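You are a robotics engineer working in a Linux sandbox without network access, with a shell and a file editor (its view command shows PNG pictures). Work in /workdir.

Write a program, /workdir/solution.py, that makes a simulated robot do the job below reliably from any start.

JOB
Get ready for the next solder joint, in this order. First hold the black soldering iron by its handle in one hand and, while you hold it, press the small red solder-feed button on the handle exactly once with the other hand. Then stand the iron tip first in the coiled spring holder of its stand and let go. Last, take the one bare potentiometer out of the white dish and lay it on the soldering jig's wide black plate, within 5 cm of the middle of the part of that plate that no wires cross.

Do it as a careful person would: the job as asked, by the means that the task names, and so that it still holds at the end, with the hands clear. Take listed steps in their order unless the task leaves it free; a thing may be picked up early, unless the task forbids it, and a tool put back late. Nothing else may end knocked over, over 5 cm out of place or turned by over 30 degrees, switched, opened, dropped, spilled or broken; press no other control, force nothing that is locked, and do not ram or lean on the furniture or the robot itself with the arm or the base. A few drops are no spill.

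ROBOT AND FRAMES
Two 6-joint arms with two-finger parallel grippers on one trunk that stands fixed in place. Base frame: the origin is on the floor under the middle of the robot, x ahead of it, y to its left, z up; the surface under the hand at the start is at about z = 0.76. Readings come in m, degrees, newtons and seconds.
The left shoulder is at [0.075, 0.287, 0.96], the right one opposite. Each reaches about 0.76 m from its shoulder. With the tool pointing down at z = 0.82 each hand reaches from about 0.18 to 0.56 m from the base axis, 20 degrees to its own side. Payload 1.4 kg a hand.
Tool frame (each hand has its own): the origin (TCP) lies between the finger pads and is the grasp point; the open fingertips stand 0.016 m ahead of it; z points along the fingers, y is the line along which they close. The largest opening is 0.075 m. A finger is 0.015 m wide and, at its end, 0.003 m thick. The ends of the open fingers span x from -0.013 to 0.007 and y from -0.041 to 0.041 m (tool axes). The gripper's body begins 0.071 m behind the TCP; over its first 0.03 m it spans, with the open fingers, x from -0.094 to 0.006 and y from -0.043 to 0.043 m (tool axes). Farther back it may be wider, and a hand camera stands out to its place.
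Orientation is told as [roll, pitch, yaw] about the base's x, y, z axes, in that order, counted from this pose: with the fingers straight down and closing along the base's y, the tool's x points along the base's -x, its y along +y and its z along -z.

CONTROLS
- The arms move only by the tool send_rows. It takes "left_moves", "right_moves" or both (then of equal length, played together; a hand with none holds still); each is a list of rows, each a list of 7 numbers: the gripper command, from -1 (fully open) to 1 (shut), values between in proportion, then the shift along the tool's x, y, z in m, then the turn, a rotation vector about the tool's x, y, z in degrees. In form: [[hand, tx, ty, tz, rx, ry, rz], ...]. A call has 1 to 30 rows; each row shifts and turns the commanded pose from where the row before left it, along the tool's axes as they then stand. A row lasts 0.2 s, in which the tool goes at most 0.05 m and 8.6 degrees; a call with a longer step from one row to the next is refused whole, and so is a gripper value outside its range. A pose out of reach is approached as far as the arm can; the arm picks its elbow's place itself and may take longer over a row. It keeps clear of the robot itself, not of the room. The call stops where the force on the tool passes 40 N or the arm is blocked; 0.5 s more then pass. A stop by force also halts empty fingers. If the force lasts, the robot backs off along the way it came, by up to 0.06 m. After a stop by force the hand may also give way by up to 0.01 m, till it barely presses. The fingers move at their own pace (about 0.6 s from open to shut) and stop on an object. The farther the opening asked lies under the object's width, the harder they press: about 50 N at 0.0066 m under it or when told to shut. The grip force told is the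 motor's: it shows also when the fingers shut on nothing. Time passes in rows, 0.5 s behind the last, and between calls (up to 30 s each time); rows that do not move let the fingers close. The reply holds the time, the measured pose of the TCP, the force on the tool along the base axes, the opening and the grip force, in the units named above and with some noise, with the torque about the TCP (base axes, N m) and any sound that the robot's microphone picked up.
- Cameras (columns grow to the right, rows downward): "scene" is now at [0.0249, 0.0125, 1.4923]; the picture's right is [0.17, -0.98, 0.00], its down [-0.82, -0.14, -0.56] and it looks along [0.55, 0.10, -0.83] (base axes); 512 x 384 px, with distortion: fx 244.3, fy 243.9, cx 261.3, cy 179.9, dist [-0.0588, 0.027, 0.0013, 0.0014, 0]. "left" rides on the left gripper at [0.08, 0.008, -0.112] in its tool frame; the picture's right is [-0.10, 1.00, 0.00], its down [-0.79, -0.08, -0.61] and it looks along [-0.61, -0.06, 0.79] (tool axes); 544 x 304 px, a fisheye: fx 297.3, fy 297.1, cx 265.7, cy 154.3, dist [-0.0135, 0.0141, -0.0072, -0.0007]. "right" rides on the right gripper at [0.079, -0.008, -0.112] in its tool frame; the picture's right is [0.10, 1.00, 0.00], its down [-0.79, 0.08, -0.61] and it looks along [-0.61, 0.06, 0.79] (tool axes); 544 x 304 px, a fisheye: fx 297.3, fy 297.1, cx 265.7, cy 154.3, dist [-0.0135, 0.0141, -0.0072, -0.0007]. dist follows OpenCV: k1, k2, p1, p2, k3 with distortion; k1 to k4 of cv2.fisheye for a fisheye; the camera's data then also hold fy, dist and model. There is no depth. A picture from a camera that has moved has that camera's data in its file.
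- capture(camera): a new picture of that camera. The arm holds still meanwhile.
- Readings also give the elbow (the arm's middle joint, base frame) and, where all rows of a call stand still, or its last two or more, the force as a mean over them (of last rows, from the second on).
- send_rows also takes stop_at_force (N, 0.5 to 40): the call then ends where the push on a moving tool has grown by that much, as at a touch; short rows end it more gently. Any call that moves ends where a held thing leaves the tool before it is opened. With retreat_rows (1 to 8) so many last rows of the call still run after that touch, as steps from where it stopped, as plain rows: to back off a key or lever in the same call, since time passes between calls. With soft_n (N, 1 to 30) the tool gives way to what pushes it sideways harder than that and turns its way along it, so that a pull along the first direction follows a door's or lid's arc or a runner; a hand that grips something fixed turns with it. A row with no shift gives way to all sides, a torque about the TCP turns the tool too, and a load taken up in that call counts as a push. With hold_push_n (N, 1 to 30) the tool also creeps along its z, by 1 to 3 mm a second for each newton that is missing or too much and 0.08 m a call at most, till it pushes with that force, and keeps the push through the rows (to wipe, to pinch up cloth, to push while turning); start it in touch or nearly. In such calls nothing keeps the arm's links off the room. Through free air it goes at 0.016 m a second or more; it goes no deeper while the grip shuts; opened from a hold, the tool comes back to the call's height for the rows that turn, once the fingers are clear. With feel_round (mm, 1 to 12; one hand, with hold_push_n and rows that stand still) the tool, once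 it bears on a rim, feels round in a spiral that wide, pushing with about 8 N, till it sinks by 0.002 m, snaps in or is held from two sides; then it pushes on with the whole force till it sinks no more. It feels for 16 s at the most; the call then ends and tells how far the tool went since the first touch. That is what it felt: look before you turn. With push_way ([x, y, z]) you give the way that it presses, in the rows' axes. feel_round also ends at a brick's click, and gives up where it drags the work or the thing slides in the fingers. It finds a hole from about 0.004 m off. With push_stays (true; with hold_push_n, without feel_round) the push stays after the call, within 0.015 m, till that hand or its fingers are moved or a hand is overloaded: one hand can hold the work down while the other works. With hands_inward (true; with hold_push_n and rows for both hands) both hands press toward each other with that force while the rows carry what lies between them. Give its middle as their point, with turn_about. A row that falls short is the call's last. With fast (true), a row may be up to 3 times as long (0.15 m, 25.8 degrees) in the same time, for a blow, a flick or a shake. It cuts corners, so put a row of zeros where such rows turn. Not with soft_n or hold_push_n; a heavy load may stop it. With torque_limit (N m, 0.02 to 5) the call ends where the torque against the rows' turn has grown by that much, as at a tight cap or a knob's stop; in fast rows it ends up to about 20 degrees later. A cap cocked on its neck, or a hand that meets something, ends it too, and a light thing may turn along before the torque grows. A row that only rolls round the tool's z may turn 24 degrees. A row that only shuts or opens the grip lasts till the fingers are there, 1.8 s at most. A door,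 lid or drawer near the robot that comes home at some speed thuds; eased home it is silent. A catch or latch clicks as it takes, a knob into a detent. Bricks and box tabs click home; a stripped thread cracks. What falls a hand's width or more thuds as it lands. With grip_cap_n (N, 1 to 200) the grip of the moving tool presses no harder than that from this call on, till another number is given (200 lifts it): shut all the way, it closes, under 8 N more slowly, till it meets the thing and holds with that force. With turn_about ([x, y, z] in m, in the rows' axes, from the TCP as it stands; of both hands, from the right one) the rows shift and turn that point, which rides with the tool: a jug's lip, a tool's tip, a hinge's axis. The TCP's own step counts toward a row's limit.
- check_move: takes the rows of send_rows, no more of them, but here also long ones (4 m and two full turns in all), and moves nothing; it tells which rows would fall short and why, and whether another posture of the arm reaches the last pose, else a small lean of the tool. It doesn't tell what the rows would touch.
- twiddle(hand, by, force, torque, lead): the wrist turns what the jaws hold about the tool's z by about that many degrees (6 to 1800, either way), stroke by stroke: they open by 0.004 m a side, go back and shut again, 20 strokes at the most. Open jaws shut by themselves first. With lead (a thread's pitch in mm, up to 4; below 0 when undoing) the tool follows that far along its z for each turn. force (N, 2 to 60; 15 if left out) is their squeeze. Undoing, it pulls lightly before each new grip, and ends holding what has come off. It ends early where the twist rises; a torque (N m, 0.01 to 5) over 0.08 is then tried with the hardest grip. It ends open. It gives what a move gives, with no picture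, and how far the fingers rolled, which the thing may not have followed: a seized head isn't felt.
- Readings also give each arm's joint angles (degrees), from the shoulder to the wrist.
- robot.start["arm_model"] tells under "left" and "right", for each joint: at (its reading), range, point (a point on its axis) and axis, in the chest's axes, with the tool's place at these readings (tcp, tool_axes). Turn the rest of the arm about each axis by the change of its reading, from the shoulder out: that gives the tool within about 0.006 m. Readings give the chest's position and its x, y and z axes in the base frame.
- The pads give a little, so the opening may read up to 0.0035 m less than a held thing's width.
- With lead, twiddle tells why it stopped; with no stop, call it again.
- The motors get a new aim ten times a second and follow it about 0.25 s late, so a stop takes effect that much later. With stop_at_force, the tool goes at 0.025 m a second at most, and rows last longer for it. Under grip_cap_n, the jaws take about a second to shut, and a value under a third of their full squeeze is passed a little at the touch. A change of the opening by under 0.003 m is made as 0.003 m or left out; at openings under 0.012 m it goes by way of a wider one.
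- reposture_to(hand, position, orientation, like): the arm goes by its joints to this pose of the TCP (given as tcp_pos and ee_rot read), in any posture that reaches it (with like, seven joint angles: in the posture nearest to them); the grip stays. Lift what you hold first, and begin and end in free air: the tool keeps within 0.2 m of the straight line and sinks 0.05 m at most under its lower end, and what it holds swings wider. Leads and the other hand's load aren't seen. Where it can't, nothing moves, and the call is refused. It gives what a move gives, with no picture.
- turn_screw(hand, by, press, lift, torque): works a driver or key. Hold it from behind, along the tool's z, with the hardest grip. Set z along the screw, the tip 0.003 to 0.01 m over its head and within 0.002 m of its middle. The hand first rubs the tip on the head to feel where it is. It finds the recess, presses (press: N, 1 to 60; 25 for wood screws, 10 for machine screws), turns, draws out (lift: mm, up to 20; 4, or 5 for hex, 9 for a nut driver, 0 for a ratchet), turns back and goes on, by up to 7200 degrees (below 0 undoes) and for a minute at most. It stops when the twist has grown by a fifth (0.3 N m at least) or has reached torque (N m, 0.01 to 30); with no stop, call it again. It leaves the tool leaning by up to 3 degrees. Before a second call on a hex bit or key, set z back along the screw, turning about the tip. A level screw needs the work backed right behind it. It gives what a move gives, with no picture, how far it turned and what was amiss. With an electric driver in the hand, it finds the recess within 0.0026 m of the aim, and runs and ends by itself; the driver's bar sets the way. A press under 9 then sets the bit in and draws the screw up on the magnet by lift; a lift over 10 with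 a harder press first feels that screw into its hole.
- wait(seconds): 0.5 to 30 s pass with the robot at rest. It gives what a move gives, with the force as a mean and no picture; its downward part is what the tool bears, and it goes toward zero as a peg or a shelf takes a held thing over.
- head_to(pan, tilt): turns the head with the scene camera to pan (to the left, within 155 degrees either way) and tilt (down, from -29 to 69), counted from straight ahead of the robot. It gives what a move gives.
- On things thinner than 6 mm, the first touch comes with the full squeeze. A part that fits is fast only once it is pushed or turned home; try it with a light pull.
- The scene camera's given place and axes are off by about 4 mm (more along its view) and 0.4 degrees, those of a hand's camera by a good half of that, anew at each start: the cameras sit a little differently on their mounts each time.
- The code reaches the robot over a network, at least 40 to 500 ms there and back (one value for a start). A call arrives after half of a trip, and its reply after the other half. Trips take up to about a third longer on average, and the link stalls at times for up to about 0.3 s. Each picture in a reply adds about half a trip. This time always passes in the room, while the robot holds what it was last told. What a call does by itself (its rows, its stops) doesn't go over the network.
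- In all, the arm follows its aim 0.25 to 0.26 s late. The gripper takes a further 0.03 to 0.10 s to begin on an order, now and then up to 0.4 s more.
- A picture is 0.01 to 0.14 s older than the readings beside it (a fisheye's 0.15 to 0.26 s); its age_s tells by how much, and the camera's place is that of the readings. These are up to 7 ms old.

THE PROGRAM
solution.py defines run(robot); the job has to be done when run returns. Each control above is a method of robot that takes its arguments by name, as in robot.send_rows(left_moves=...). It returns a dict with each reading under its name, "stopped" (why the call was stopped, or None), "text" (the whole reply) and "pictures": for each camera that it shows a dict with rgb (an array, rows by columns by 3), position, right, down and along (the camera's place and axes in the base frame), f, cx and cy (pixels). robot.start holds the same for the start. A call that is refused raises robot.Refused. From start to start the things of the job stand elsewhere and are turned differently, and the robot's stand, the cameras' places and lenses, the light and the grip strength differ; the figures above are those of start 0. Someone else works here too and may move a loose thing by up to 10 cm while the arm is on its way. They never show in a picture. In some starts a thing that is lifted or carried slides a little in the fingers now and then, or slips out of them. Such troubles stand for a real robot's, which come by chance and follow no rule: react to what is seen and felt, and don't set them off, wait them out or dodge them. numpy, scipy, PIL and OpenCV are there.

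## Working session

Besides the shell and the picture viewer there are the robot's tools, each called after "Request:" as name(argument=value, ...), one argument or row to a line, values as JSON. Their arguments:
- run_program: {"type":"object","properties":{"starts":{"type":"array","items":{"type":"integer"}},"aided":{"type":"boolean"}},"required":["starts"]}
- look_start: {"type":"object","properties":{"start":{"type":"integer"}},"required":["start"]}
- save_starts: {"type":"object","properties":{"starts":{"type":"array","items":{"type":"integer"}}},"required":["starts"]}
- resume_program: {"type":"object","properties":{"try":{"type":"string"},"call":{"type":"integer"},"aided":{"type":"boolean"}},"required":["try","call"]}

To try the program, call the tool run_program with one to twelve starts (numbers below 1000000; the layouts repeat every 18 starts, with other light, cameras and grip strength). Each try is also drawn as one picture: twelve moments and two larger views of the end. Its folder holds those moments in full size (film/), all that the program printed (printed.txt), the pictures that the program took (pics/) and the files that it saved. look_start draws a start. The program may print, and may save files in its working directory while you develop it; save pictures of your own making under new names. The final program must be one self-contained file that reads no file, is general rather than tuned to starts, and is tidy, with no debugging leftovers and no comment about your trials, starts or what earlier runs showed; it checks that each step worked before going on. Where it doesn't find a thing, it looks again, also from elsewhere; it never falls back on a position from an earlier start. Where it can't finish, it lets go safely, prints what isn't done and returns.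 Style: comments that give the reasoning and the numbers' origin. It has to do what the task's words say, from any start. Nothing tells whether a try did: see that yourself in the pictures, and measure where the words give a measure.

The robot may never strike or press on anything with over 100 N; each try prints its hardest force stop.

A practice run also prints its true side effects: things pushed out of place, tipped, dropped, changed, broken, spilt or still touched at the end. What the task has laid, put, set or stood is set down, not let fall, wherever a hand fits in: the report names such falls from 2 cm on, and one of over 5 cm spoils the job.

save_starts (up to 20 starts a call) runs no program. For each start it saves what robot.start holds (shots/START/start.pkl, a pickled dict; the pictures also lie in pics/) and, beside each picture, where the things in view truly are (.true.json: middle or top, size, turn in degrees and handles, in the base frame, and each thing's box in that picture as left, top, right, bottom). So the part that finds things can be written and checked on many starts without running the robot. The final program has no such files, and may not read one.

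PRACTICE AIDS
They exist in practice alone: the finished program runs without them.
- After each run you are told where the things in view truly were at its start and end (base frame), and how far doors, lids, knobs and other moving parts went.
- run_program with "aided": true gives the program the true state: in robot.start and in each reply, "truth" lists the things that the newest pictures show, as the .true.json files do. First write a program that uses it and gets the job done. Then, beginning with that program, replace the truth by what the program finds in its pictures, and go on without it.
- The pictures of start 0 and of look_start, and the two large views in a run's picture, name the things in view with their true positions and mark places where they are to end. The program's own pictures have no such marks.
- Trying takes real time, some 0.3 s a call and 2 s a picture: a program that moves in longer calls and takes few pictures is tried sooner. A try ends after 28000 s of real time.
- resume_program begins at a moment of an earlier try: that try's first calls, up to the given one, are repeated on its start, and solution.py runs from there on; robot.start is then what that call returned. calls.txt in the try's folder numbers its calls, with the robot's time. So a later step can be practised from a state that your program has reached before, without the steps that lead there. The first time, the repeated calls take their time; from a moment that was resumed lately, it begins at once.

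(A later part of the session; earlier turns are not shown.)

```bash
cd /workdir; sed -n 1,470p src/d_job.py
```

```text
# --------------------------------------------------------------------------------- job

HEAD_POSES = [(0, 55), (-20, 60), (20, 60), (0, 45)]    # pan and tilt; the first shows all


def survey(rig, find, what):
    """Find something in the head's picture, from other angles too."""
    for pan, tilt in HEAD_POSES:
        rig.head_to(pan, tilt)
        found = find(rig.look())
        if found is not None:
            return found
    raise Trouble(f"the head doesn't see {what}")


def iron_on_bench(picture):
    for button, degrees in find_irons(bench_view(picture, IRON_Z + BUTTON_OVER_AXIS, 0.002)):
        if button[1] < 0.2:    # within the right arm's reach
            return button, degrees
    return None


def mouth_on_bench(picture):
    return find_mouth(bench_view(picture, MOUTH_Z, 0.002))


class CoilWatch:
    """The head's and the left hand's camera, both at rest, watch the iron come into the coil."""

    def __init__(self, rig, room):
        """The left fingers keep `room` (m) from the head's line of sight to the coil."""
        self.rig, self.mouth = rig, survey(rig, mouth_on_bench, "the coil")
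        aside = unit(np.cross(UP, self.mouth - rig.head))

        def post(degrees, distance):
            """The camera looks down at the mouth by 28 degrees. With the fingers 41 degrees off
            upright, 0.15 above the mouth show between them."""
            axes = tool_axes(-level(degrees), UP, 90 + 41)
            sight = level(degrees) * np.cos(np.radians(28)) - UP * np.sin(np.radians(28))
            return self.mouth - distance * sight - axes @ HAND_CAMERA, axes

        def strain(pose):
            ends = pose[0] + (FINGERTIP + np.outer([-1, 1], [0, 0.041, 0])) @ pose[1].T
            return rig.left.strain(pose) if min((ends - self.mouth) @ aside) > room else np.inf

        # The wider the angle between the two lines of sight, the better they fix a place.
        pose = easiest([((70 - angle) / 15 + (distance - 0.25) * 15,
                         post(heading(self.mouth) - angle, distance))
                        for angle in (40, 45, 50, 60, 70)
                        for distance in (0.25, 0.275, 0.3, 0.35, 0.4)], strain)
        log("post", pose[0], rig.left.solve(pose))
        rig.left.set_opening(FULL_OPENING)
        rig.swing({rig.left: pose})
        self.empty = [rig.look(rig.left), rig.look()]
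        for picture, slack in zip(self.empty, (12.0, 1.0)):
            # Both cameras see the mouth: that takes out the error of each one's direction.
            picture.anchor(self._mouth_in(picture, slack), self.mouth)

    def _mouth_in(self, picture, slack):
        """A point on the line of sight to the mouth, at most `slack` degrees off the expected one."""
        expected = unit(self.mouth - picture.place)
        # To a camera that points some degrees off, the mouth has its true size on another level.
        for rise in (0.0, 0.025, -0.025):
            seen = find_mouth(TopView(picture, self.mouth, 0.09, MOUTH_Z + rise, 0.001))
            if seen is not None and unit(seen - picture.place) @ expected > np.cos(np.radians(slack)):
                return seen
        raise Trouble("the coil is no longer where it was")

    def _again(self, empty):
        """A new picture from the same place, with the corrected axes of the empty one."""
        new, picture = self.rig.look(self.rig.left if empty.fisheye else None), copy.copy(empty)
        picture.rgb = new.rgb
        if empty.fisheye:
            picture.centre = empty.centre + np.median(flow(empty, new), 0)
        return picture

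    def held_iron(self, height, left):
        """Where the iron's axis passes the mouth, its lean, and its tip's height over the mouth."""
        sights = []
        for empty, reach in zip(self.empty, (0.04, 0.03)):
            picture = self._again(empty)
            if empty.fisheye and height > 0:
                self._mouth_in(picture, 2.0)
            sights.append(sight_iron(empty, picture, self.mouth, height, reach, left, 0.13))
            height = sights[0][3]
        across, offsets, leans, heights, matches = (np.array(v) for v in zip(*sights))
        offset, lean = (np.r_[np.linalg.solve(across[:, :2], v), 0] for v in (offsets, leans))
        # An iron beyond the mouth looks higher than it is; its middle is what was matched.
        sight = self.mouth - self.empty[0].place
        beyond = (offset + lean * (height + 0.06)) @ flat(sight) / (flat(sight) @ flat(sight))
        height += beyond * sight[2]
        log("measure", (offset * 1000).round(1), np.degrees(lean).round(1), height, "match", matches.round(2), heights)
        self.rig.debug("measure")
        # An iron matches by 0.7 and more, stray changes by under 0.4.
        if matches.min() < 0.5:
            raise Trouble("the iron isn't seen over the coil")
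        return offset, lean, height

    def iron_stands(self, left):
        """Whether a camera sees the handle rise from the coil. One is enough, since the other
        may have it before something black."""
        for empty in self.empty[::-1]:
            _, offset, lean, height, match = sight_iron(empty, self._again(empty), self.mouth,
                                                        -COIL_DEPTH, 0.02, left, 0.19)
            log("stands", offset, np.degrees(lean), height, match)
            if match > 0.5 and abs(offset) < 0.03:
                return True
        return False


class IronJob:
    """Pick the iron up, press its button and stand it in the coil."""

    NAME = "pressing the iron's button and standing it in its coil"
    # The iron is held behind its button, so that the other hand gets at that, and with the
    # camera on the tip's side: only so can the wrist stand it up. The fingers stand 80 degrees
    # off the tip. With less, the cables catch behind the fingers' wide roots; with more, the
    # camera hangs as low as the tape roll beside the stand.
    BEHIND, ANGLE = 0.045, 80
    AHEAD, ABOVE = tool_axes(level(0), UP, ANGLE)[[0, 2]]    # the iron's directions in tool axes

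    def __init__(self, rig):
        self.rig, self.hand = rig, rig.right
        self.lay = None    # the hand's pose where it took the iron
        self.gripped = False
        self.presses = 0
        self.room = 0.025  # for the watch on the coil: its radius and the left hand's error

    def axes(self, degrees):
        """The hand's axes for a level iron with this heading."""
        return tool_axes(level(degrees), UP, self.ANGLE)

    def holding(self):
        return self.gripped and 0.015 < self.hand.gap < 0.032    # handle and hose: 0.025

    def check_hold(self):
        if not self.holding():
            raise Trouble("the iron is not in the hand")

    def attempt(self):
        if not self.holding():
            self.pick()
        if not self.presses:
            heard = self.rig.clicks
            try:
                self.press()
            finally:    # a click counts even where trouble follows it
                self.presses = self.rig.clicks - heard
        self.stand()

    def _seen_below(self, button, degrees, slack):
        """Find the iron again with the hand's camera, near where it should be."""
        view = TopView(self.rig.look(self.hand), button, slack + 0.03, IRON_Z + BUTTON_OVER_AXIS,
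                       0.001)
        for place, found in find_irons(view, degrees + np.arange(-60.0, 60.0, 1.0)):
            if np.linalg.norm(place - button) < slack:
                return place, found
        raise Trouble("the iron is no longer where it was")

    def _button_in_hand(self):
        """The button as the hand's camera sees it: its pixels, and its place in tool axes."""
        hand = self.hand
        picture, above = self.rig.look(hand), hand.axes @ self.ABOVE
        # With the fingertips on the bench the button's top lies 0.007 over the TCP.
        expected = hand.tcp + hand.axes @ (self.BEHIND * self.AHEAD + 0.007 * self.ABOVE)
        mask = red_spot(picture, expected, 90)
        if mask is None:
            self.gripped = False    # fingers that don't shut may only have caught the hose
            raise Trouble("the right hand doesn't see the button")
        ray = picture.ray(pixels_of(mask).mean(0))
        button = picture.place + ray * ((expected - picture.place) @ above) / (ray @ above)
        return mask, (button - hand.tcp) @ hand.axes

    def pick(self):
        rig, hand = self.rig, self.hand
        rig.park(rig.left, hand)
        button, degrees = survey(rig, iron_on_bench, "the iron")
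        log("head iron", button, degrees)

        def over(height, ahead=0.0):
            """The pose over the grasp; the jaws turn the iron a little if the wrist can't."""
            # Handle and feed hose together have their middle 0.003 left of the button.
            tcp = (flat(button) + (ahead - self.BEHIND) * level(degrees)
                   + 0.003 * level(degrees + 90) + UP * (BENCH_Z + 0.017 + height))
            return easiest([(abs(turn) / 2, (tcp, self.axes(degrees + turn)))
                            for turn in range(-20, 21, 4)], hand.strain)

        hand.set_opening(0.055)
        rig.swing({hand: over(0.11, 0.08)})
        button, degrees = self._seen_below(button, degrees, 0.13)
        log("look iron", button, degrees)
        for _ in range(4):
            aim = button
            rig.move(hand, *over(0.045))
            button, degrees = self._seen_below(button, degrees, 0.06)
            log("hover iron", button, degrees)
            if np.linalg.norm(button - aim) < 0.015:
                break
        rig.place(hand, *over(0.035))
        rig.touch_down(hand, over(0.0)[0][2])
        _, button = self._button_in_hand()
        log("before grip", button @ self.AHEAD, button[1])
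        if abs(button @ self.AHEAD - self.BEHIND) > 0.012 or abs(button[1] - 0.003) > 0.013:
            raise Trouble("the handle is not between the fingers")
        rig.fingers(hand, 0.0)
        log("gap", hand.gap)
        self.gripped, self.lay = True, (hand.tcp, hand.axes)
        self.check_hold()
        rig.rise(hand, 0.86)
        self.check_hold()

    def press(self):
        rig, holder, presser = self.rig, self.hand, self.rig.left

        # The iron stays low and near the clear place where it lay, in case it slips. But it is held
        # where both arms are well folded, since a stretched one sways, and far enough out for the
        # left wrist to pass the trunk. These headings are easy for both wrists.
        tcp = np.clip(self.lay[0], [0.35, -0.25, 0.91], [0.48, -0.21, 0.91])
        ahead, side = 80, level(148)
        # A holder that gave way under the press would let the button out again. So its joints
        # come from below; its wrist nods the tip down and up.
        rig.move(holder, tcp - 0.012 * UP, self.axes(ahead))
        rig.brace(holder, (tcp, self.axes(ahead)), 1)
        rig.follow({holder: [holder.bent((holder.tcp, holder.axes), [0, 0, 0, 0, nod, 0])
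                             for nod in (3, 3, 1, -0.7)]})
        self.check_hold()

        whole, in_hand = self._button_in_hand()
        button = holder.tcp + holder.axes @ in_hand
        # The shut fingers lie across the iron, one flank down, the camera toward the tip. A
        # fingertip's edge would dig into the button and catch on it; the flat flank doesn't.
        # It slopes by 11 degrees, so it is nearly level when the fingers dip by 17.
        axes = tool_axes(-side * np.cos(np.radians(17)) - UP * np.sin(np.radians(17)),
                         np.cross(side, UP), 0)
        log("in hand", in_hand, "button", button)

        def aim_again():
            """The left camera gives the line to the button; how far along it is kept as it was."""
            picture = rig.look(presser)
            mask = red_spot(picture, button, 70)
            if mask is None:
                raise Trouble("the left hand doesn't see the button")
            ray = picture.ray(pixels_of(mask).mean(0))
            return picture.place + ray * (ray @ (button - picture.place)), ray

        presser.set_opening(0.0)
        rig.swing({presser: (button + 0.08 * side + 0.10 * UP - axes @ FINGERTIP, axes)})
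        rig.move(presser, button + 0.045 * side + 0.05 * UP - axes @ FINGERTIP, axes)
        button, ray = aim_again()
        log("left sees", button, ray)
        # The right camera looks squarely at the button. The fingertip creeps along the left
        # camera's line till it hides part of the button from there: that gives the missing depth.
        button, was_short = button - 0.012 * ray, False
        for _ in range(10):
            rig.place(presser, button + 0.028 * UP - axes @ FINGERTIP, axes)
            self.check_hold()
            button, ray = aim_again()
            red = redness(cv2.GaussianBlur(rig.look(holder).rgb, (0, 0), 0.8)) > 0.2
            hidden = 1 - red[whole].mean()
            tip = presser.tcp + presser.axes @ FINGERTIP
            log("hover", (tip - button) * 1000, "share", hidden)
            if hidden < 0.12:
                button, was_short = button + 0.009 * ray, True
                continue
            # The slanting fingertip hides the button's 0.008 of width within 0.012 of travel.
            short = 0.012 * (0.5 - hidden)
            button = button + ray * ((tip - button) @ side - short) / (ray @ side)
            if hidden < 0.88 or was_short:
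                break
        else:
            raise Trouble("the fingertip didn't come over the button")

        self._stroke(button, axes)
        self._withdraw_left()

    def _stroke(self, button, axes):
        """One press, made slowly and by the wrist's pitch joint alone, with the others braced.

        The button clicks at 0.0012 of its travel, and again if it has been out by 0.0007. A hand
        that comes fast bounces so far, and a joint that is pushed back jerks farther.
        """
        rig, presser = self.rig, self.rig.left
        heard = rig.clicks
        touch = button + 0.005 * UP - axes @ FLANK, axes    # the button is seen by its side
        rig.brace(presser, presser.tipped(touch, -0.016), -1)
        self.check_hold()
        top = presser.tcp[2]
        drop = top - touch[0][2]
        log("braced", (presser.tcp - presser.tipped(touch, -0.016)[0]) * 1000, presser.joints, self.hand.joints)
        log0 = presser.joints, self.hand.joints
        rig.tip(presser, drop, 14)
        # The soft wrist has to be told 0.011 past the touch for the click and 0.016 for a full
        # press, and the touch may come 0.01 late. 0.04 in all press with no more than 7 N.
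        further = 3
        for _ in range(27):
            further -= rig.clicks > heard
            rig.tip(presser, 0.0015, 3)
            drop += 0.0015
            log("step", round(drop * 1000, 1), round((top - presser.tcp[2]) * 1000, 1), rig.clicks - heard, (presser.joints - log0[0]).round(1), (self.hand.joints - log0[1]).round(1))
            if not further:
                break
        rig.tip(presser, -drop - 0.005, 5)
        log("clicks", rig.clicks - heard)
        if rig.clicks == heard:
            raise Trouble("the button didn't click")

    def _withdraw_left(self):
        left = self.rig.left
        if abs(left.joints - self.rig.PARKED).max() > 10:
            self.rig.move(left, left.tcp - 0.08 * left.axes[:, 2] + 0.05 * UP)
            self.rig.park(left)

    def _wait_aside(self):
        """Hold the iron level over the place where it lay, out of the cameras' way to the coil."""
        rig, hand = self.rig, self.hand
        aside = flat(self.lay[0]) + UP * 0.87, self.lay[1]
        if (hand.axes @ self.AHEAD)[2] < -0.5:
            rig.rise(hand, MOUTH_Z + 0.21)    # the tip, 0.16 under the TCP, then clears the coil
            rig.swing({hand: (aside[0] + UP * 0.06, aside[1])})
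        rig.move(hand, *aside)

    def stand(self):
        rig, hand = self.rig, self.hand
        self._wait_aside()
        self.check_hold()
        self.room += 0.015    # so that a further attempt looks from elsewhere
        watch = CoilWatch(rig, self.room - 0.015)
        tip = self._button_in_hand()[1] - BUTTON_OVER_AXIS * self.ABOVE + TIP_AHEAD * self.AHEAD

        def tip_over(height, axes):
            return watch.mouth + UP * height - axes @ tip, axes

        def upright(degrees):
            return tool_axes(-UP, -level(degrees), self.ANGLE)

        # Fingers that point 55 degrees off the head's line of sight leave it a view of the iron.
        axes = easiest([(abs(off - 55) / 20, upright(heading(watch.mouth - rig.head) + off))
                        for off in range(35, 90, 10)],
                       lambda axes: hand.strain(tip_over(-COIL_DEPTH, axes), tip_over(0.04, axes)))
        log("upright", hand.solve(tip_over(0.04, axes)), hand.solve(tip_over(-COIL_DEPTH, axes)))
        # Turn it upright on the way, high enough for the tip to pass over everything. The cables
        # trail back to the right; with the fingers pointing ahead they fall beside the hand.
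        goal = tip_over(0.06, axes)[0]
        rig.rise(hand, 0.93)
        rig.swing({hand: (flat(hand.tcp + goal) / 2 + UP * goal[2], upright(-5))})
        self.check_hold()
        rig.move(hand, goal, axes)
        height = 0.04
        rig.move(hand, *tip_over(height, axes), 0.008)

        def left():
            return -hand.axes[:, 1]

        def astray(offset, shunned=0.003):
            """The feed tube stands out to the left, so the barrel belongs right of the middle."""
            return offset + shunned * flat(left())

        # The mouth leaves the tip 0.009 of room, so a wrist that keeps overshooting may settle
        # for less than the best.
        for slack in (0.004, 0.004, 0.005, 0.006, 0.007, 0.007):
            self.check_hold()
            offset, lean, height = watch.held_iron(height, left())
            if np.linalg.norm(astray(offset)) < slack and np.linalg.norm(lean) < 0.1:
                break
            # Bring the tip over the mouth, and right the iron about it if need be: small turns
            # of the wrist come out twice as large as they are told.
            goal = hand.tcp + hand.axes @ tip - astray(offset) - lean * height + UP * (0.025 - height)
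            axes = hand.axes
            if np.linalg.norm(lean) > 0.06:
                axes = cv2.Rodrigues(np.cross(lean, UP) * 0.5)[0] @ axes
            rig.place(hand, goal - axes @ tip, axes)
            height = 0.025
        else:
            raise Trouble("the iron's tip didn't come over the coil's mouth")

        def tip_z():
            return (hand.tcp + hand.axes @ tip)[2]

        # In along the iron's own axis, at first only so far that both cameras see the barrel.
        mouth_z = tip_z() - height
        rig.glide(hand, hand.tcp - astray(offset) - (UP + lean) * (height + 0.03), step=0.004,
                  stop_at_force=15)
        self.check_hold()
        offset, lean, height = watch.held_iron(tip_z() - mouth_z, left())
        if np.linalg.norm(offset) > MOUTH_RADIUS + 0.002:
            raise Trouble("the iron's tip went beside the coil")
        # The hose's nut reaches 0.016 to the left, and passes the rim only with the barrel well
        # right of the middle. If it does rest on the rim, 0.01 short, it slides in once the iron
        # is free, whereas a push would tip the light stand. So the last part goes by feel.
        floor = (mouth_z + tip_z() - height) / 2 - COIL_DEPTH    # by both measured heights
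        rig.glide(hand, hand.tcp - astray(offset, 0.007) - UP * max(tip_z() - floor - 0.028, 0.006),
                  step=0.003, stop_at_force=15)
        rig.touch_down(hand, hand.tcp[2] - tip_z() + floor + 0.007)
        log("short", tip_z() - floor, rig.reading["right_wrist_force"])
        self.rig.debug("short")
        self.check_hold()
        side = left()
        self.gripped = False
        # Opened wider, a finger would get under the cables' arch. The hand backs out and rises
        # on the trunk's side before it swings over them.
        rig.fingers(hand, 0.045)
        self.rig.debug("opened")
        rig.move(hand, hand.tcp - 0.08 * hand.axes[:, 2], step=0.012)
        self.rig.debug("backed")
        rig.move(hand, hand.tcp + [-0.05, 0, 0.06])
        rig.park(hand)
        if not watch.iron_stands(side):
            raise Trouble("the iron isn't seen standing in the coil")

    def back_off(self):
        """After trouble: both hands clear, ready for another attempt."""
        rig, hand = self.rig, self.hand
        self._withdraw_left()
        if self.holding():
            return
        self.gripped = False
        if hand.grip > 0.9 and hand.gap > 0.003 and hand.tcp[2] > self.lay[0][2] + 0.05:
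            # What is still caught is let go low, yet with the fingers clear of a lying button.
            self._wait_aside()
            rig.move(hand, self.lay[0] + 0.04 * UP, step=0.008)
        rig.fingers(hand, FULL_OPENING)
        rig.park(hand)

    def give_up(self):
        """Lay the iron back where it lay."""
        if self.holding():
            self._wait_aside()
            self.rig.touch_down(self.hand, self.lay[0][2])
            self.rig.fingers(self.hand, 0.055)
        self.rig.park(self.hand)


class PotJob:
    """Take the potentiometer out of the dish and lay it on the plate."""

    NAME = "laying the potentiometer on the jig's plate"
    # Its speck includes the shaft. With the speck here, in tool axes, the pads cover the can.
    SPECK = np.array([-0.004, 0.0, 0.013])
    CARRY = 0.035    # over the dish's floor, whose rim is 0.018 high

    def __init__(self, rig):
        self.rig, self.hand = rig, rig.left
        rig.park(rig.left, rig.right)
        rig.head_to(*HEAD_POSES[0])
        self.untouched = rig.look()    # tells later which specks are new
        self.last = None               # where the potentiometer last was
        self.taken = None              # the hand's pose where it took the potentiometer
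        self.over_ground = None        # the TCP's height over the ground there

    def axes(self, place, heights):
        """Fingers down and across the shaft, leaning away from the shoulder as far as need be."""
        def leaning(degrees):
            return (turned(np.cross(place - self.hand.points[0], UP), degrees)
                    @ tool_axes(level(90), UP, 90))
        return easiest([(degrees / 8, leaning(degrees)) for degrees in range(0, 41, 5)],
                       lambda axes: self.hand.strain(*[(place + UP * h, axes) for h in heights]))

    def holding(self):
        return self.hand.grip > 0.9 and 0.004 < self.hand.gap < 0.028    # the can is 0.014 wide

    def check_hold(self):
        if not self.holding():
            raise Trouble("the potentiometer is not in the hand")

    def attempt(self):
        if not self.holding():
            self.pick()
        self.lay()
```

```bash
cd /workdir; sed -n 470,630p src/d_job.py
```

```text
        self.lay()

    def _likely_places(self, picture):
        """The specks in the dish, then new ones near where the potentiometer last was; or None."""
        places, near = [], self.last
        # Only the left arm's side is searched; sheets of paper elsewhere look much like a dish.
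        dish = find_dish(TopView(picture, (0.47, 0.3), (0.33, 0.28), DISH_Z + 0.008, 0.003))
        if dish is not None:
            middle, degrees = dish
            near = middle if near is None else near
            places = [place for place, _ in find_pots(picture, middle, 0.08)
                      if abs((place - middle) @ level(degrees)) < 0.067
                      and abs((place - middle) @ level(degrees + 90)) < 0.042][:2]
        if near is not None:
            then = find_pots(self.untouched, near, 0.17)
            places += [place for place, score in find_pots(picture, near, 0.15)
                       if not any(np.linalg.norm(place - old) < 0.012 and was > score / 2
                                  for old, was in then)][:3]
        return places or None

    @staticmethod
    def _seen_below(picture, pot, slack):
        """The potentiometer in the hand's picture, near where it should be; or None."""
        found = find_pots(picture, pot, slack, pot[2])
        log("specks", [(p.round(4).tolist(), round(float(q), 2)) for p, q in found])
        return min((place for place, score in found if score > 0.3),
                   key=lambda place: np.linalg.norm(place - pot), default=None)

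    def _find(self):
        """Bring the hand over the potentiometer. Returns its place and the ground's height."""
        rig, hand = self.rig, self.hand
        rig.park(hand, rig.right)
        hand.set_opening(0.06)
        for guess in survey(rig, self._likely_places, "the potentiometer"):
            log("head pot", guess)
            try:
                axes = self.axes(guess, (0.0, 0.09))
            except Trouble:
                continue
            rig.swing({hand: (guess + UP * 0.09, axes)})
            picture = rig.look(hand)
            ground = PLATE_Z if plate_below(picture, guess) else DISH_Z    # after a slip, either
            pot = self._seen_below(picture, guess + UP * (ground - DISH_Z), 0.04)
            if pot is not None:
                return pot, ground
        raise Trouble("the left hand doesn't see the potentiometer")

    def pick(self):
        rig, hand = self.rig, self.hand
        self.last, ground = self._find()
        axes = self.axes(self.last, (0.0, 0.04))

        def tcp_height(gap):
            """With the lower fingertip on the ground."""
            return ground + max(-(axes @ (FINGERTIP + [0, y, 0]))[2]
                                for y in (-gap / 2 - 0.003, gap / 2 + 0.003))

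        def astray():
            return flat(self.last - hand.tcp - hand.axes @ self.SPECK)

        # Down in stages, with a look after each. Never up: the wrist would swing 0.01 aside.
        hand.set_opening(0.04)
        for clear, step, slack in ((0.045, 0.008, 0.01), (0.028, 0.004, 0.005), (0.014, 0.003, 0.003)):
            for _ in range(5):
                height = min(tcp_height(0.04) + clear, hand.tcp[2])
                rig.move(hand, flat(self.last - axes @ self.SPECK) + UP * height, axes, step)
                pot = self._seen_below(rig.look(hand), self.last, 0.025)
                if pot is None:
                    raise Trouble("the potentiometer is no longer where it was")
                self.last = pot
                log("stage", clear, round((hand.tcp[2] - tcp_height(0.04)) * 1000, 1), astray() * 1000)
                if np.linalg.norm(astray()) < slack:
                    break
        if np.linalg.norm(astray()) > 0.006:
            raise Trouble("the fingers didn't come round the potentiometer")
        # A finger that rests on the light dish drags it along, so most of the closing comes first.
        # It is gentle, since a hard pinch on the round can would flick it away.
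        rig.fingers(hand, 0.026, grip_cap_n=7)
        rig.touch_down(hand, tcp_height(0.026))
        for force in (7, 25):
            rig.fingers(hand, 0.0, grip_cap_n=force)
            log("gap", hand.gap)
            self.check_hold()
        self.taken, self.over_ground = (hand.tcp, hand.axes), hand.tcp[2] - ground
        rig.rise(hand, DISH_Z + self.over_ground + self.CARRY)
        self.check_hold()

    def _set_down(self, height):
        rig, hand = self.rig, self.hand
        rig.touch_down(hand, height)
        self.check_hold()
        self.last = hand.tcp
        # Wide enough for the fingers to pass it when the wrist swings aside on the way up.
        rig.fingers(hand, 0.045)
        rig.park(hand)

    def lay(self):
        rig, hand = self.rig, self.hand
        goal = survey(rig, find_plate, "the jig's plate")
        axes = self.axes(goal, (0.015, 0.05))
        rig.move(hand, flat(goal) + UP * (DISH_Z + self.over_ground + self.CARRY), axes, 0.015)
        self.check_hold()
        log("over plate", goal, hand.tcp, hand.gap)
        if not plate_below(rig.look(hand), hand.tcp + hand.axes @ self.SPECK):
            raise Trouble("the jig's plate is no longer where it was")
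        self._set_down(PLATE_Z + self.over_ground)

        def laid(picture):
            middle = find_plate(picture)
            found = [] if middle is None else find_pots(picture, middle, 0.04, PLATE_Z + 0.008)
            log("laid", middle, found)
            return True if any(score > 0.15 for _, score in found) else None

        survey(rig, laid, "the potentiometer in the middle of the plate")

    def back_off(self):
        """After trouble: the hand out of the head's view, ready for another attempt."""
        rig, hand = self.rig, self.hand
        if self.holding():
            rig.rise(hand, self.taken[0][2] + self.CARRY)
            rig.move(hand, flat(self.taken[0]) + UP * hand.tcp[2], self.taken[1], 0.015)
            return
        if hand.grip > 0.9:
            self.last = hand.tcp
        rig.fingers(hand, 0.04)
        rig.park(hand)

    def give_up(self):
        """Put the potentiometer back where it lay."""
        if self.holding():
            self._set_down(self.taken[0][2])


def carry_out(job, refused):
    """Attempt a job a few times; None when it is done, else what went wrong last."""
    for _ in range(7):
        try:
            return job.attempt()
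        except (Trouble, refused) as trouble:
            reason = trouble
        print(f"While {job.NAME}: {reason}.")
        with contextlib.suppress(Trouble, refused):
            job.back_off()
    with contextlib.suppress(Trouble, refused):
        job.give_up()
    return reason


def run(robot):
    rig = Rig(robot)
    iron, pot = IronJob(rig), PotJob(rig)
    for job in (iron, pot):
        reason = carry_out(job, robot.Refused)
        if reason is not None:
            print(f"Not done: {job.NAME}, since {reason}.")
    if (iron.presses, rig.clicks) != (1, 1):
        print(f"Not done: one press of the feed button. Of {rig.clicks} clicks heard, "
              f"{iron.presses} came under the left hand.")
```

```bash
cd /workdir; cat src/a_geom.py; cat src/b_vision.py
```

```text
"""Get ready for the next solder joint.

The right hand picks the iron up, the left presses its feed button once, the right stands the
iron in its coil, and the left moves the potentiometer from the dish to the jig's plate.

The head camera is coarse but true, so it says roughly where things are. The hands truly lie
millimetres and degrees from their readings, so each fine step is measured with a hand camera,
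between the very two things that have to meet.
"""
import contextlib
import copy

import cv2
import numpy as np
from scipy.spatial.transform import Rotation

UP = np.array([0.0, 0.0, 1.0])

# Sizes and heights of the things (m), measured on the bench, whose top is at 0.76.
BENCH_Z = 0.76
IRON_Z = 0.771           # the lying iron's axis
BUTTON_OVER_AXIS = 0.013
TIP_AHEAD = 0.114        # from the button's middle to the tip
MOUTH_Z = 0.842          # the coil's top turn
MOUTH_RADIUS = 0.013
COIL_DEPTH = 0.067       # from the mouth down to where the tip rests
POT_Z = 0.773            # the middle of the potentiometer's can, which is 0.014 wide
DISH_Z = 0.763           # the dish's floor
PLATE_Z = 0.779

# The robot's hands, in tool axes.
FULL_OPENING = 0.075
FINGERTIP = np.array([-0.003, 0.0, 0.016])    # the middle of the shut fingers' end
FLANK = np.array([-0.006, -0.005, -0.005])    # the outside of one shut finger
HAND_CAMERA = np.array([0.08, 0.008, -0.112])


class Trouble(Exception):
    """A step didn't work out; the text says what was seen or felt."""


# ---------------------------------------------------------------------------- geometry

def unit(v):
    v = np.asarray(v, float)
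    return v / np.linalg.norm(v, axis=-1, keepdims=True)


def flat(v):
    return np.asarray(v, float) * [1, 1, 0]


def level(degrees):
    """The level unit vector with this heading."""
    return np.array([np.cos(np.radians(degrees)), np.sin(np.radians(degrees)), 0.0])


def heading(v):
    return np.degrees(np.arctan2(v[1], v[0]))


def turned(axis, degrees):
    return cv2.Rodrigues(unit(axis) * np.radians(degrees))[0]


def turn_between(a, b):
    """The rotation vector (degrees, in a's axes) that takes orientation a to b."""
    return Rotation.from_matrix(a.T @ b).as_rotvec(degrees=True)


def tool_axes(ahead, above, angle):
    """Tool axes with the fingers `angle` off `ahead`, away from `above`, the camera ahead."""
    c, s = np.cos(np.radians(angle)), np.sin(np.radians(angle))
    x, z = s * ahead + c * above, c * ahead - s * above
    return np.column_stack([x, np.cross(z, x), z])


class Picture:
    """A picture with its camera's lens and place."""

    def __init__(self, data):
        self.rgb = np.asarray(data["rgb"], np.float32)
        self.place = np.array(data["position"], float)
        self.axes = np.array([data["right"], data["down"], data["along"]], float).T
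        self.focal = np.array([data["f"], data["fy"]])
        self.centre = np.array([data["cx"], data["cy"]])
        self.dist = np.array(data["dist"], float)
        self.fisheye = data["model"] == "fisheye"
        self.free = np.ones(self.rgb.shape[:2], np.float32)

    def hide_hand(self, tcp, axes, gap):
        """Mark the pixels that the camera's own fingers and gripper body fill."""
        for side in (-1, 1):
            # A finger is a wedge, from its end to the gripper's body; 2 mm are added all round.
            corners = [(x, side * (gap / 2 + y), z) for z, xs, ys in (
                (0.019, (-0.012, 0.007), (-0.002, 0.006)),
                (-0.055, (-0.05, 0.007), (-0.002, 0.034))) for x in xs for y in ys]
            outline = self.pixel(tcp + np.array(corners) @ axes.T)
            cv2.fillConvexPoly(self.free, cv2.convexHull(np.int32(outline)), 0)
        self.free[int(self.pixel(tcp + axes @ [0, 0, -0.055])[1]):, 80:-80] = 0

    def _bend(self, ideal):
        """The lens: ideal image coordinates (angles, for a fisheye) to distorted ones."""
        a, b = ideal[..., 0], ideal[..., 1]
        r2 = a * a + b * b
        if self.fisheye:
            return ideal * np.polyval([*self.dist[::-1], 1], r2)[..., None]
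        k1, k2, p1, p2, k3 = self.dist
        gain = np.polyval([k3, k2, k1, 1], r2)
        return np.stack([a * gain + 2 * p1 * a * b + p2 * (r2 + 2 * a * a),
                         b * gain + 2 * p2 * a * b + p1 * (r2 + 2 * b * b)], -1)

    def pixel(self, points):
        seen = (np.asarray(points, float) - self.place) @ self.axes
        across, depth = seen[..., :2], seen[..., 2:]
        if self.fisheye:
            radius = np.linalg.norm(across, axis=-1, keepdims=True) + 1e-12
            ideal = across * np.arctan2(radius, depth) / radius
        else:
            ideal = across / np.maximum(depth, 1e-3)
        return self._bend(ideal) * self.focal + self.centre

    def ray(self, pixels):
        bent = (np.asarray(pixels, float) - self.centre) / self.focal
        ideal = bent.copy()
        for _ in range(8):
            ideal += bent - self._bend(ideal)
        radius = np.linalg.norm(ideal, axis=-1, keepdims=True) + 1e-12
        depth = radius / np.tan(radius) if self.fisheye else np.ones_like(radius)
        return unit(np.concatenate([ideal, depth], -1)) @ self.axes.T

    def at_height(self, pixels, z):
        """Where the pixels' rays meet the level z."""
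        ray = self.ray(pixels)
        return self.place + ray * (z - self.place[2]) / ray[..., 2:]

    def anchor(self, seen_at, true_place):
        """Turn the camera's axes so that what it sees at one place comes to lie at the other."""
        seen, true = unit(seen_at - self.place), unit(true_place - self.place)
        self.axes = cv2.Rodrigues(np.cross(seen, true))[0] @ self.axes

    def sample(self, points):
        """The colours at a grid of points, and how freely each is seen (0 to 1)."""
        at = np.clip(self.pixel(points), -9, 9999).astype(np.float32)
        return [cv2.remap(image, at[..., 0], at[..., 1], cv2.INTER_LINEAR)
                for image in (self.rgb, self.free)]


# ------------------------------------------------------------------------------ vision
# Light and exposure vary, so brightness is only compared by ratios (differences of logs).

def shade(rgb):
    """Log brightness. Green parts black things best from the green mat."""
    return np.log(rgb[..., 1] + 6)


def redness(rgb):
    """About 0 for grey, 0.2 for brass or cardboard, 0.4 and more for the button."""
    red, other = rgb[..., 0], np.maximum(rgb[..., 1], rgb[..., 2])
    return np.maximum(red - other, 0) / (red + other + 12)


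def greenness(rgb):
    """About 0 for grey, 0.3 and more for the mat."""
    return (rgb[..., 1] - rgb[..., 0]) / (rgb[..., 1] + rgb[..., 0] + 12)


class TopView:
    """A picture redrawn from above on a level plane, where shapes have their true sizes."""

    def __init__(self, picture, middle, half, z, step):
        self.step = step
        nx, ny = (np.broadcast_to(half, 2) / step).astype(int)
        x, y = np.mgrid[-nx:nx + 1, -ny:ny + 1] * step
        self.points = np.stack([x + middle[0], y + middle[1], np.full(x.shape, z)], -1)
        self.picture = picture
        self.rgb, free = picture.sample(self.points)
        self.seen = (free > 0.99).astype(np.float32)

    def stencil(self, half, degrees=0.0):
        """Coordinates along and across a heading, from which to cut shapes."""
        n = int(half / self.step) + 1
        x, y = np.mgrid[-n:n + 1, -n:n + 1] * self.step
        c, s, _ = level(degrees)
        return c * x + s * y, c * y - s * x

    def mean(self, image, shape):
        """The image's mean over the shape put at each point; NaN if mostly unseen."""
        kernel = shape.astype(np.float32) / shape.sum()
        total, part = (cv2.filter2D(a.astype(np.float32), -1, kernel,
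                                    borderType=cv2.BORDER_CONSTANT)
                       for a in (image * self.seen, self.seen))
        return np.where(part > 0.3, total / np.maximum(part, 0.3), np.nan)

    def ring(self, image, inner, outer, sectors=8):
        """The means over the sectors of a ring round each point."""
        u, v = self.stencil(outer)
        sector = (np.arctan2(v, u) / (2 * np.pi) * sectors + 0.5) % sectors // 1
        band = within(np.hypot(u, v), inner, outer)
        return np.array([self.mean(image, band & (sector == i)) for i in range(sectors)])

    def disc(self, image, radius):
        return self.mean(image, np.hypot(*self.stencil(radius)) <= radius)

    def middle(self, weight):
        return np.average(self.points.reshape(-1, 3), 0, weight.ravel() + 1e-12)

    def peaks(self, score, least, apart=0.03):
        """The indices of the score's local peaks over `least`, best first."""
        score = np.nan_to_num(score, nan=-9.0).astype(np.float32)
        size = 2 * int(apart / self.step) + 1
        top = (score == cv2.dilate(score, np.ones((size, size)))) & (score > least)
        return sorted(map(tuple, np.argwhere(top)), key=lambda index: -score[index])


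def within(values, low, high):
    return (values >= low) & (values <= high)


def bench_view(picture, z, step):
    """All of the bench that an arm can reach."""
    return TopView(picture, (0.47, 0.0), (0.33, 0.56), z, step)


def iron_fit(picture, button, degrees):
    """How well an iron with this button fits each heading; about 1 at best.

    The handle is black from 0.085 behind the button to 0.018 before it and 0.019 wide, and
    the feed hose adds 0.007 on its left. A bright band and a brass nut lie 0.02 to 0.05 ahead.
    """
    ahead = np.array([level(d) for d in degrees])[:, None, None]
    left = np.cross(UP, ahead)

    def strip(along, across, measure=shade):
        points = (button - UP * BUTTON_OVER_AXIS + ahead * np.array(along)[:, None, None]
                  + left * np.array(across)[:, None])
        rgb, free = picture.sample(points.reshape(len(degrees), -1, 3))
        return np.where(free > 0.99, measure(rgb), np.nan).reshape(points.shape[:-1]).mean(-1)

    def vote(step):
        # The mat is 0.5 brighter than the handle; white paper counts no more than that.
        return np.nan_to_num(np.clip(step / 0.5, -1, 1), nan=0.2).mean(-1)

    handle = np.r_[-0.085:-0.012:0.004, 0.012:0.018:0.003]
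    black = strip(handle, [-0.0075, -0.005, -0.002, 0.002, 0.005])
    beside_button = np.fmin(black[:, -3], black[:, -1])[:, None]
    return (-0.5 * vote(np.maximum(strip(handle, [0.0], greenness) - 0.12, 0) * 3)
            + 0.4 * vote(strip(handle, [-0.012, -0.014]) - black)
            + 0.2 * vote(strip(handle, [0.020, 0.023]) - black)
            + 0.3 * vote(0.5 - 1.5 * abs(black - beside_button))
            + 0.2 * vote(strip([0.023, 0.025, 0.040, 0.044, 0.048], [-0.002, 0.002]) - beside_button))


def find_irons(view, degrees=np.arange(0.0, 360.0, 1.5)):
    """Red spots on black handles in a view at the button's height: (place, heading), best first."""
    red = redness(view.rgb)
    spot = view.disc(red, 0.004) - np.sort(np.nan_to_num(view.ring(red, 0.011, 0.016)), 0)[-3]
    found = []
    for i, j in view.peaks(spot, 0.07, apart=0.012)[:60]:
        n = int(0.011 / view.step)
        near = np.s_[max(i - n, 0):i + n + 1, max(j - n, 0):j + n + 1]
        weight = np.clip(red[near] - red[near].max() / 2, 0, 0.08) * view.seen[near] + 1e-9
        place = np.average(view.points[near].reshape(-1, 3), 0, weight.ravel())
        fit = iron_fit(view.picture, place, degrees)
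        best = degrees[np.argmax(fit)]
        # The fit's top is a few degrees wide: take its middle.
        off = (degrees - best + 180) % 360 - 180
        weight = np.clip(fit - fit.max() + 0.06, 0, None) * (abs(off) < 15)
        found.append((fit.max() + min(spot[i, j], 0.3), place, best + np.average(off, 0, weight)))
    return [(place, degrees) for score, place, degrees in sorted(found, key=lambda f: -f[0])
            if score > 0.9]


def find_mouth(view):
    """The coil's mouth in a view at its height: a very black disc with a lighter rim; or None."""
    brightness = shade(view.rgb)
    rim = np.sort(view.ring(brightness, 0.014, 0.020), 0)[:3].mean(0)
    core = view.disc(brightness, 0.009)
    # It lies 1.8 and more under its rim and 2.7 under the paper; a spool's hole under 1.5.
    black = core < np.percentile(brightness[view.seen > 0], 97) - 1.9
    for index in view.peaks(np.where(black, rim - core, np.nan), 1.2)[:1]:
        near = np.linalg.norm(view.points - view.points[index], axis=-1) < 0.016
        weight = np.clip((rim[index] + core[index]) / 2 - brightness, 0, 0.4) * near
        return view.middle(weight)
    return None


def find_dish(view):
    """The weighing dish: a pale, even floor in a rim of 0.148 by 0.105. (middle, heading) or None."""
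    brightness = shade(view.rgb)
    slope = [cv2.Sobel(brightness, -1, *order) / 8 for order in ((0, 1), (1, 0))]
    # White on beige, the rim changes by only 0.04 a step: no edge counts for more.
    rough = np.minimum(np.hypot(*slope) / 0.04, 1)
    pale = brightness - np.percentile(brightness, 95)
    headings, scores = np.arange(0, 180, 7.5), []
    for degrees in headings:
        u, v = view.stencil(0.1, degrees)
        c, s, _ = level(degrees)
        along, across = (np.minimum(abs(a * slope[0] + b * slope[1]) / 0.04, 1)
                         for a, b in ((c, s), (-s, c)))
        sides = [view.mean(along, (abs(u - end) < 0.006) & (abs(v) < 0.04))
                 for end in (-0.071, 0.071)]
        sides += [view.mean(across, (abs(v - end) < 0.006) & (abs(u) < 0.06))
                  for end in (-0.05, 0.05)]
        floor = (abs(u) < 0.056) & (abs(v) < 0.034)
        score = np.min(sides, 0) - view.mean(rough, floor)
        scores.append(np.where(view.mean(pale, floor) > -0.35, score, -1))
    scores = np.nan_to_num(scores, nan=-1)
    # The rim of a real dish scores 0.4 and more.
    for index in view.peaks(scores.max(0), 0.28)[:1]:
        return view.points[index], headings[scores.argmax(0)[index]]
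    return None


def find_pots(picture, middle, half, z=POT_Z):
    """Specks like a bare potentiometer round a place: (place, score), best first.

    Such a speck has edges in all directions within 0.011, even ground round it and no red or
    yellow wire. A hand's camera scores the potentiometer 0.35 and more, the head 0.15 and more.
    """
    view = TopView(picture, middle, half + 0.025, z, 0.001)
    brightness = cv2.GaussianBlur(shade(view.rgb + 20), (0, 0), 0.8)
    gx, gy = np.gradient(brightness)
    slope = np.hypot(gx, gy) + 1e-9
    edges = np.clip((slope - 0.012) / 0.036, 0, 1) * cv2.erode(view.seen, np.ones((5, 5)))
    one_way = np.hypot(*(view.disc(edges * part / slope ** 2, 0.011)
                         for part in (gx * gx - gy * gy, 2 * gx * gy)))
    round_about = np.sort(np.nan_to_num(view.ring(edges, 0.017, 0.023)), 0)[3:-1].mean(0)
    wires = 12 * view.disc(np.maximum(redness(view.rgb) - 0.1, 0), 0.018)
    score = view.disc(edges, 0.011) - one_way - round_about - wires
    found = []
    for index in view.peaks(score, 0.1, 0.015):
        place = view.middle(edges * (np.linalg.norm(view.points - view.points[index], axis=-1) < 0.014))
        if np.linalg.norm(flat(place - middle)) < half:
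            found.append((place, score[index]))
    return found


def find_plate(picture):
    """The middle of the wire-free part of the jig's plate, or None.

    The plate is black, 0.088 by 0.186, with the jig's amber strip beside one long edge.
    """
    view = bench_view(picture, PLATE_Z, 0.004)
    brightness = shade(view.rgb)
    dark = (brightness < np.percentile(brightness, 95) - 0.55) & (greenness(view.rgb) < 0.15)
    amber = np.clip((view.rgb[..., 0] - view.rgb[..., 2]) / (view.rgb.sum(-1) + 18) / 0.2, 0, 1)
    headings, scores = np.arange(0, 360, 7.5), []
    for degrees in headings:
        u, v = view.stencil(0.15, degrees)
        long, wide = abs(u) < 0.09, abs(v) < 0.044
        scores.append(view.mean(dark, long & wide)
                      - 0.5 * view.mean(dark, long & within(abs(v), 0.048, 0.06))
                      - 0.3 * view.mean(dark, wide & within(abs(u), 0.097, 0.11))
                      + 0.7 * view.mean(amber, long & within(v, 0.072, 0.105)))
    scores = np.nan_to_num(scores, nan=-1)
    # The jig scores about 1.4, other black things without a red or amber neighbour under 1.
    for index in view.peaks(scores.max(0), 1.1):
        middle, ahead = view.points[index], level(headings[scores.argmax(0)[index]])
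        along, across = np.arange(-0.093, 0.094, 0.002), np.arange(-0.036, 0.037, 0.003)
        face = middle + along[:, None, None] * ahead + across[:, None] * np.cross(UP, ahead)
        red = redness(picture.sample(face)[0]).mean(1)
        ends = np.r_[along[0], along[red > np.percentile(red, 30) + 0.04], along[-1]]
        longest = np.argmax(np.diff(ends))
        if np.diff(ends)[longest] > 0.085:
            return middle + ahead * ends[longest:longest + 2].mean()
    return None


def plate_below(picture, place):
    """Whether a hand's camera sees the black plate all round this place."""
    view = TopView(picture, place, 0.022, PLATE_Z, 0.002)
    dark = shade(view.rgb) < np.percentile(shade(picture.rgb), 95) - 0.55
    share = np.average(dark & (greenness(view.rgb) < 0.15), weights=view.seen + 1e-9)
    log("plate share", share, view.seen.mean())
    return share > 0.5


def flow(before, after):
    """By which pixels the room's corners have shifted between two pictures of a hand's camera."""
    # Local contrast alone is compared, since the exposure may have changed.
    a, b = (np.uint8(np.clip(128 + 150 * (cv2.GaussianBlur(x, (0, 0), 1.2)
                                          - cv2.GaussianBlur(x, (0, 0), 8)), 0, 255))
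            for x in (shade(before.rgb + 15), shade(after.rgb + 15)))
    room = cv2.erode(np.uint8(before.free), np.ones((21, 21)))
    corners = cv2.goodFeaturesToTrack(a, 60, 0.02, 15, mask=room, blockSize=7)
    if corners is None:
        return np.zeros((1, 2))
    return (cv2.calcOpticalFlowPyrLK(a, b, corners, None)[0] - corners)[:, 0]


def red_spot(picture, expected, slack):
    """The button's pixels, at most `slack` from where it is expected, as a mask; or None."""
    rgb = cv2.GaussianBlur(picture.rgb, (0, 0), 0.8)
    # The wires are red too, but thin: the opening takes them out.
    red = ((redness(rgb) > 0.24) & (rgb[..., 1] < 1.35 * rgb[..., 2] + 6)).astype(np.uint8)
    red = cv2.morphologyEx(red, cv2.MORPH_OPEN, np.ones((3, 3)))
    _, labels, stats, middles = cv2.connectedComponentsWithStats(red)
    near = np.linalg.norm(middles - picture.pixel(expected), axis=1) < slack
    # The red switches on the bench are farther off, and so look smaller than the button.
    areas = np.r_[0, (stats[:, cv2.CC_STAT_AREA] * near)[1:]]
    return labels == areas.argmax() if areas.max() >= 25 else None


def pixels_of(mask):
    return np.argwhere(mask)[:, ::-1].astype(float)


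# The iron's front, as rods: from and to (m ahead of the button), radius, and how far each
# end lies to the left. They are the handle, nut, barrel, tip, hose and the solder's feed tube.
IRON_RODS = [(-0.08, 0.036, 0.0095, 0, 0), (0.036, 0.050, 0.006, 0, 0),
             (0.050, 0.100, 0.0027, 0, 0), (0.100, 0.113, 0.001, 0, 0),
             (-0.08, 0.052, 0.003, 0.013, 0.013), (0.052, 0.104, 0.0015, 0.013, 0.003)]


def what_changed(empty, picture, plane):
    """On a grid of points: 1 where something has come into view, -1 where not, 0 if unknown."""
    (then, free), (now, _) = empty.sample(plane), picture.sample(plane)
    then, now = (cv2.GaussianBlur(np.log(rgb + 15), (0, 0), 0.8) for rgb in (then, now))
    # Exposure and the hand's soft shadow change whole rows alike.
    gain = np.median(now - then, axis=1, keepdims=True).astype(np.float32)
    then += cv2.blur(gain, (1, 61)).reshape(-1, 1, 3)
    # A hand's camera may have crept by a pixel, the head's has not.
    slack = np.ones((3, 3) if picture.fisheye else (1, 1))
    change = np.maximum(now - cv2.dilate(then, slack), cv2.erode(then, slack) - now).max(-1)
    change = np.clip((change - 0.14) / 0.08, -1, 1)    # grain stays under 0.08
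    # Before black things the black handle changes nothing.
    black = then.max(-1) < np.log(np.percentile(empty.rgb, 95) / 5 + 15)
    return np.where(black & (change < 0), 0.2 * change, change) * (free > 0.99)


def sight_iron(empty, picture, mouth, tip_height, reach, left, length):
    """The upright iron as one camera sees it over the coil.

    The iron is what has changed since the picture `empty`. Both are redrawn on the upright
    plane through the mouth that faces the camera, and the iron's outline is laid on the change,
    with its tip within `reach` of `tip_height`. Returns the plane's level axis, the iron's offset
    along it at the mouth's height, its lean (m for each m of height), the tip's height over the
    mouth, and how well it matched (1 at best, 0 with no iron).
    """
    step, leans = 0.001, np.arange(-0.36, 0.361, 0.015)
    sight = mouth - picture.place
    across, away = unit(np.cross(sight, UP)), unit(flat(sight))
    steep = -sight[2] / np.linalg.norm(flat(sight))
    # Seen from above, the holding fingers hide more of the iron's length.
    up, side = np.mgrid[-0.012:length - 0.025 * steep:step, -0.03:0.0301:step]
    rods = np.full(up.shape, np.inf)
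    for start, end, radius, left_start, left_end in IRON_RODS:
        for s in np.linspace(0, 1, 80):
            off = left * (left_start + s * (left_end - left_start))
            height = TIP_AHEAD - (start + s * (end - start)) + off @ away * steep
            rods = np.minimum(rods, np.hypot(side - off @ across, (up - height) / steep) - radius)
    # Blur widens the change by about a pixel. A band round the outline has to be unchanged.
    edge = 1.1 * np.linalg.norm(sight) / picture.focal[0]
    outline = np.float32(np.clip((edge - rods) / 0.001, -1, 1) * (rods < edge + 0.006))

    height, side = np.mgrid[tip_height - reach - 0.012:tip_height + reach + length:step,
                            -0.12:0.1201:step]
    change = what_changed(empty, picture, mouth + height[..., None] * UP + side[..., None] * across)
    change = np.float32(change * (height > (MOUTH_RADIUS + 0.003) * steep))    # not the coil
    scores = []
    for lean in leans:
        shear = np.float32([[1, -lean, -lean * height[0, 0] / step - 40], [0, 1, 0]])
        upright = cv2.warpAffine(change, shear, (161, len(change)))
        agreed, known = (cv2.matchTemplate(a, b, cv2.TM_CCORR)[:int(2 * reach / step)]
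                         for a, b in ((upright, outline), (abs(upright), abs(outline))))
        scores.append(agreed / (known + 0.05 * abs(outline).sum()))
    scores = np.array(scores)
    top = np.clip(scores - scores.max() + 0.03, 0, None)
    lean, rise, offset = (np.average(grid, weights=top) for grid in np.indices(scores.shape))
    sight_iron.debug = (change, outline, height, scores)
    return (across, offset * step - 0.05, np.interp(lean, np.arange(len(leans)), leans),
            tip_height - reach + rise * step, scores.max())
```

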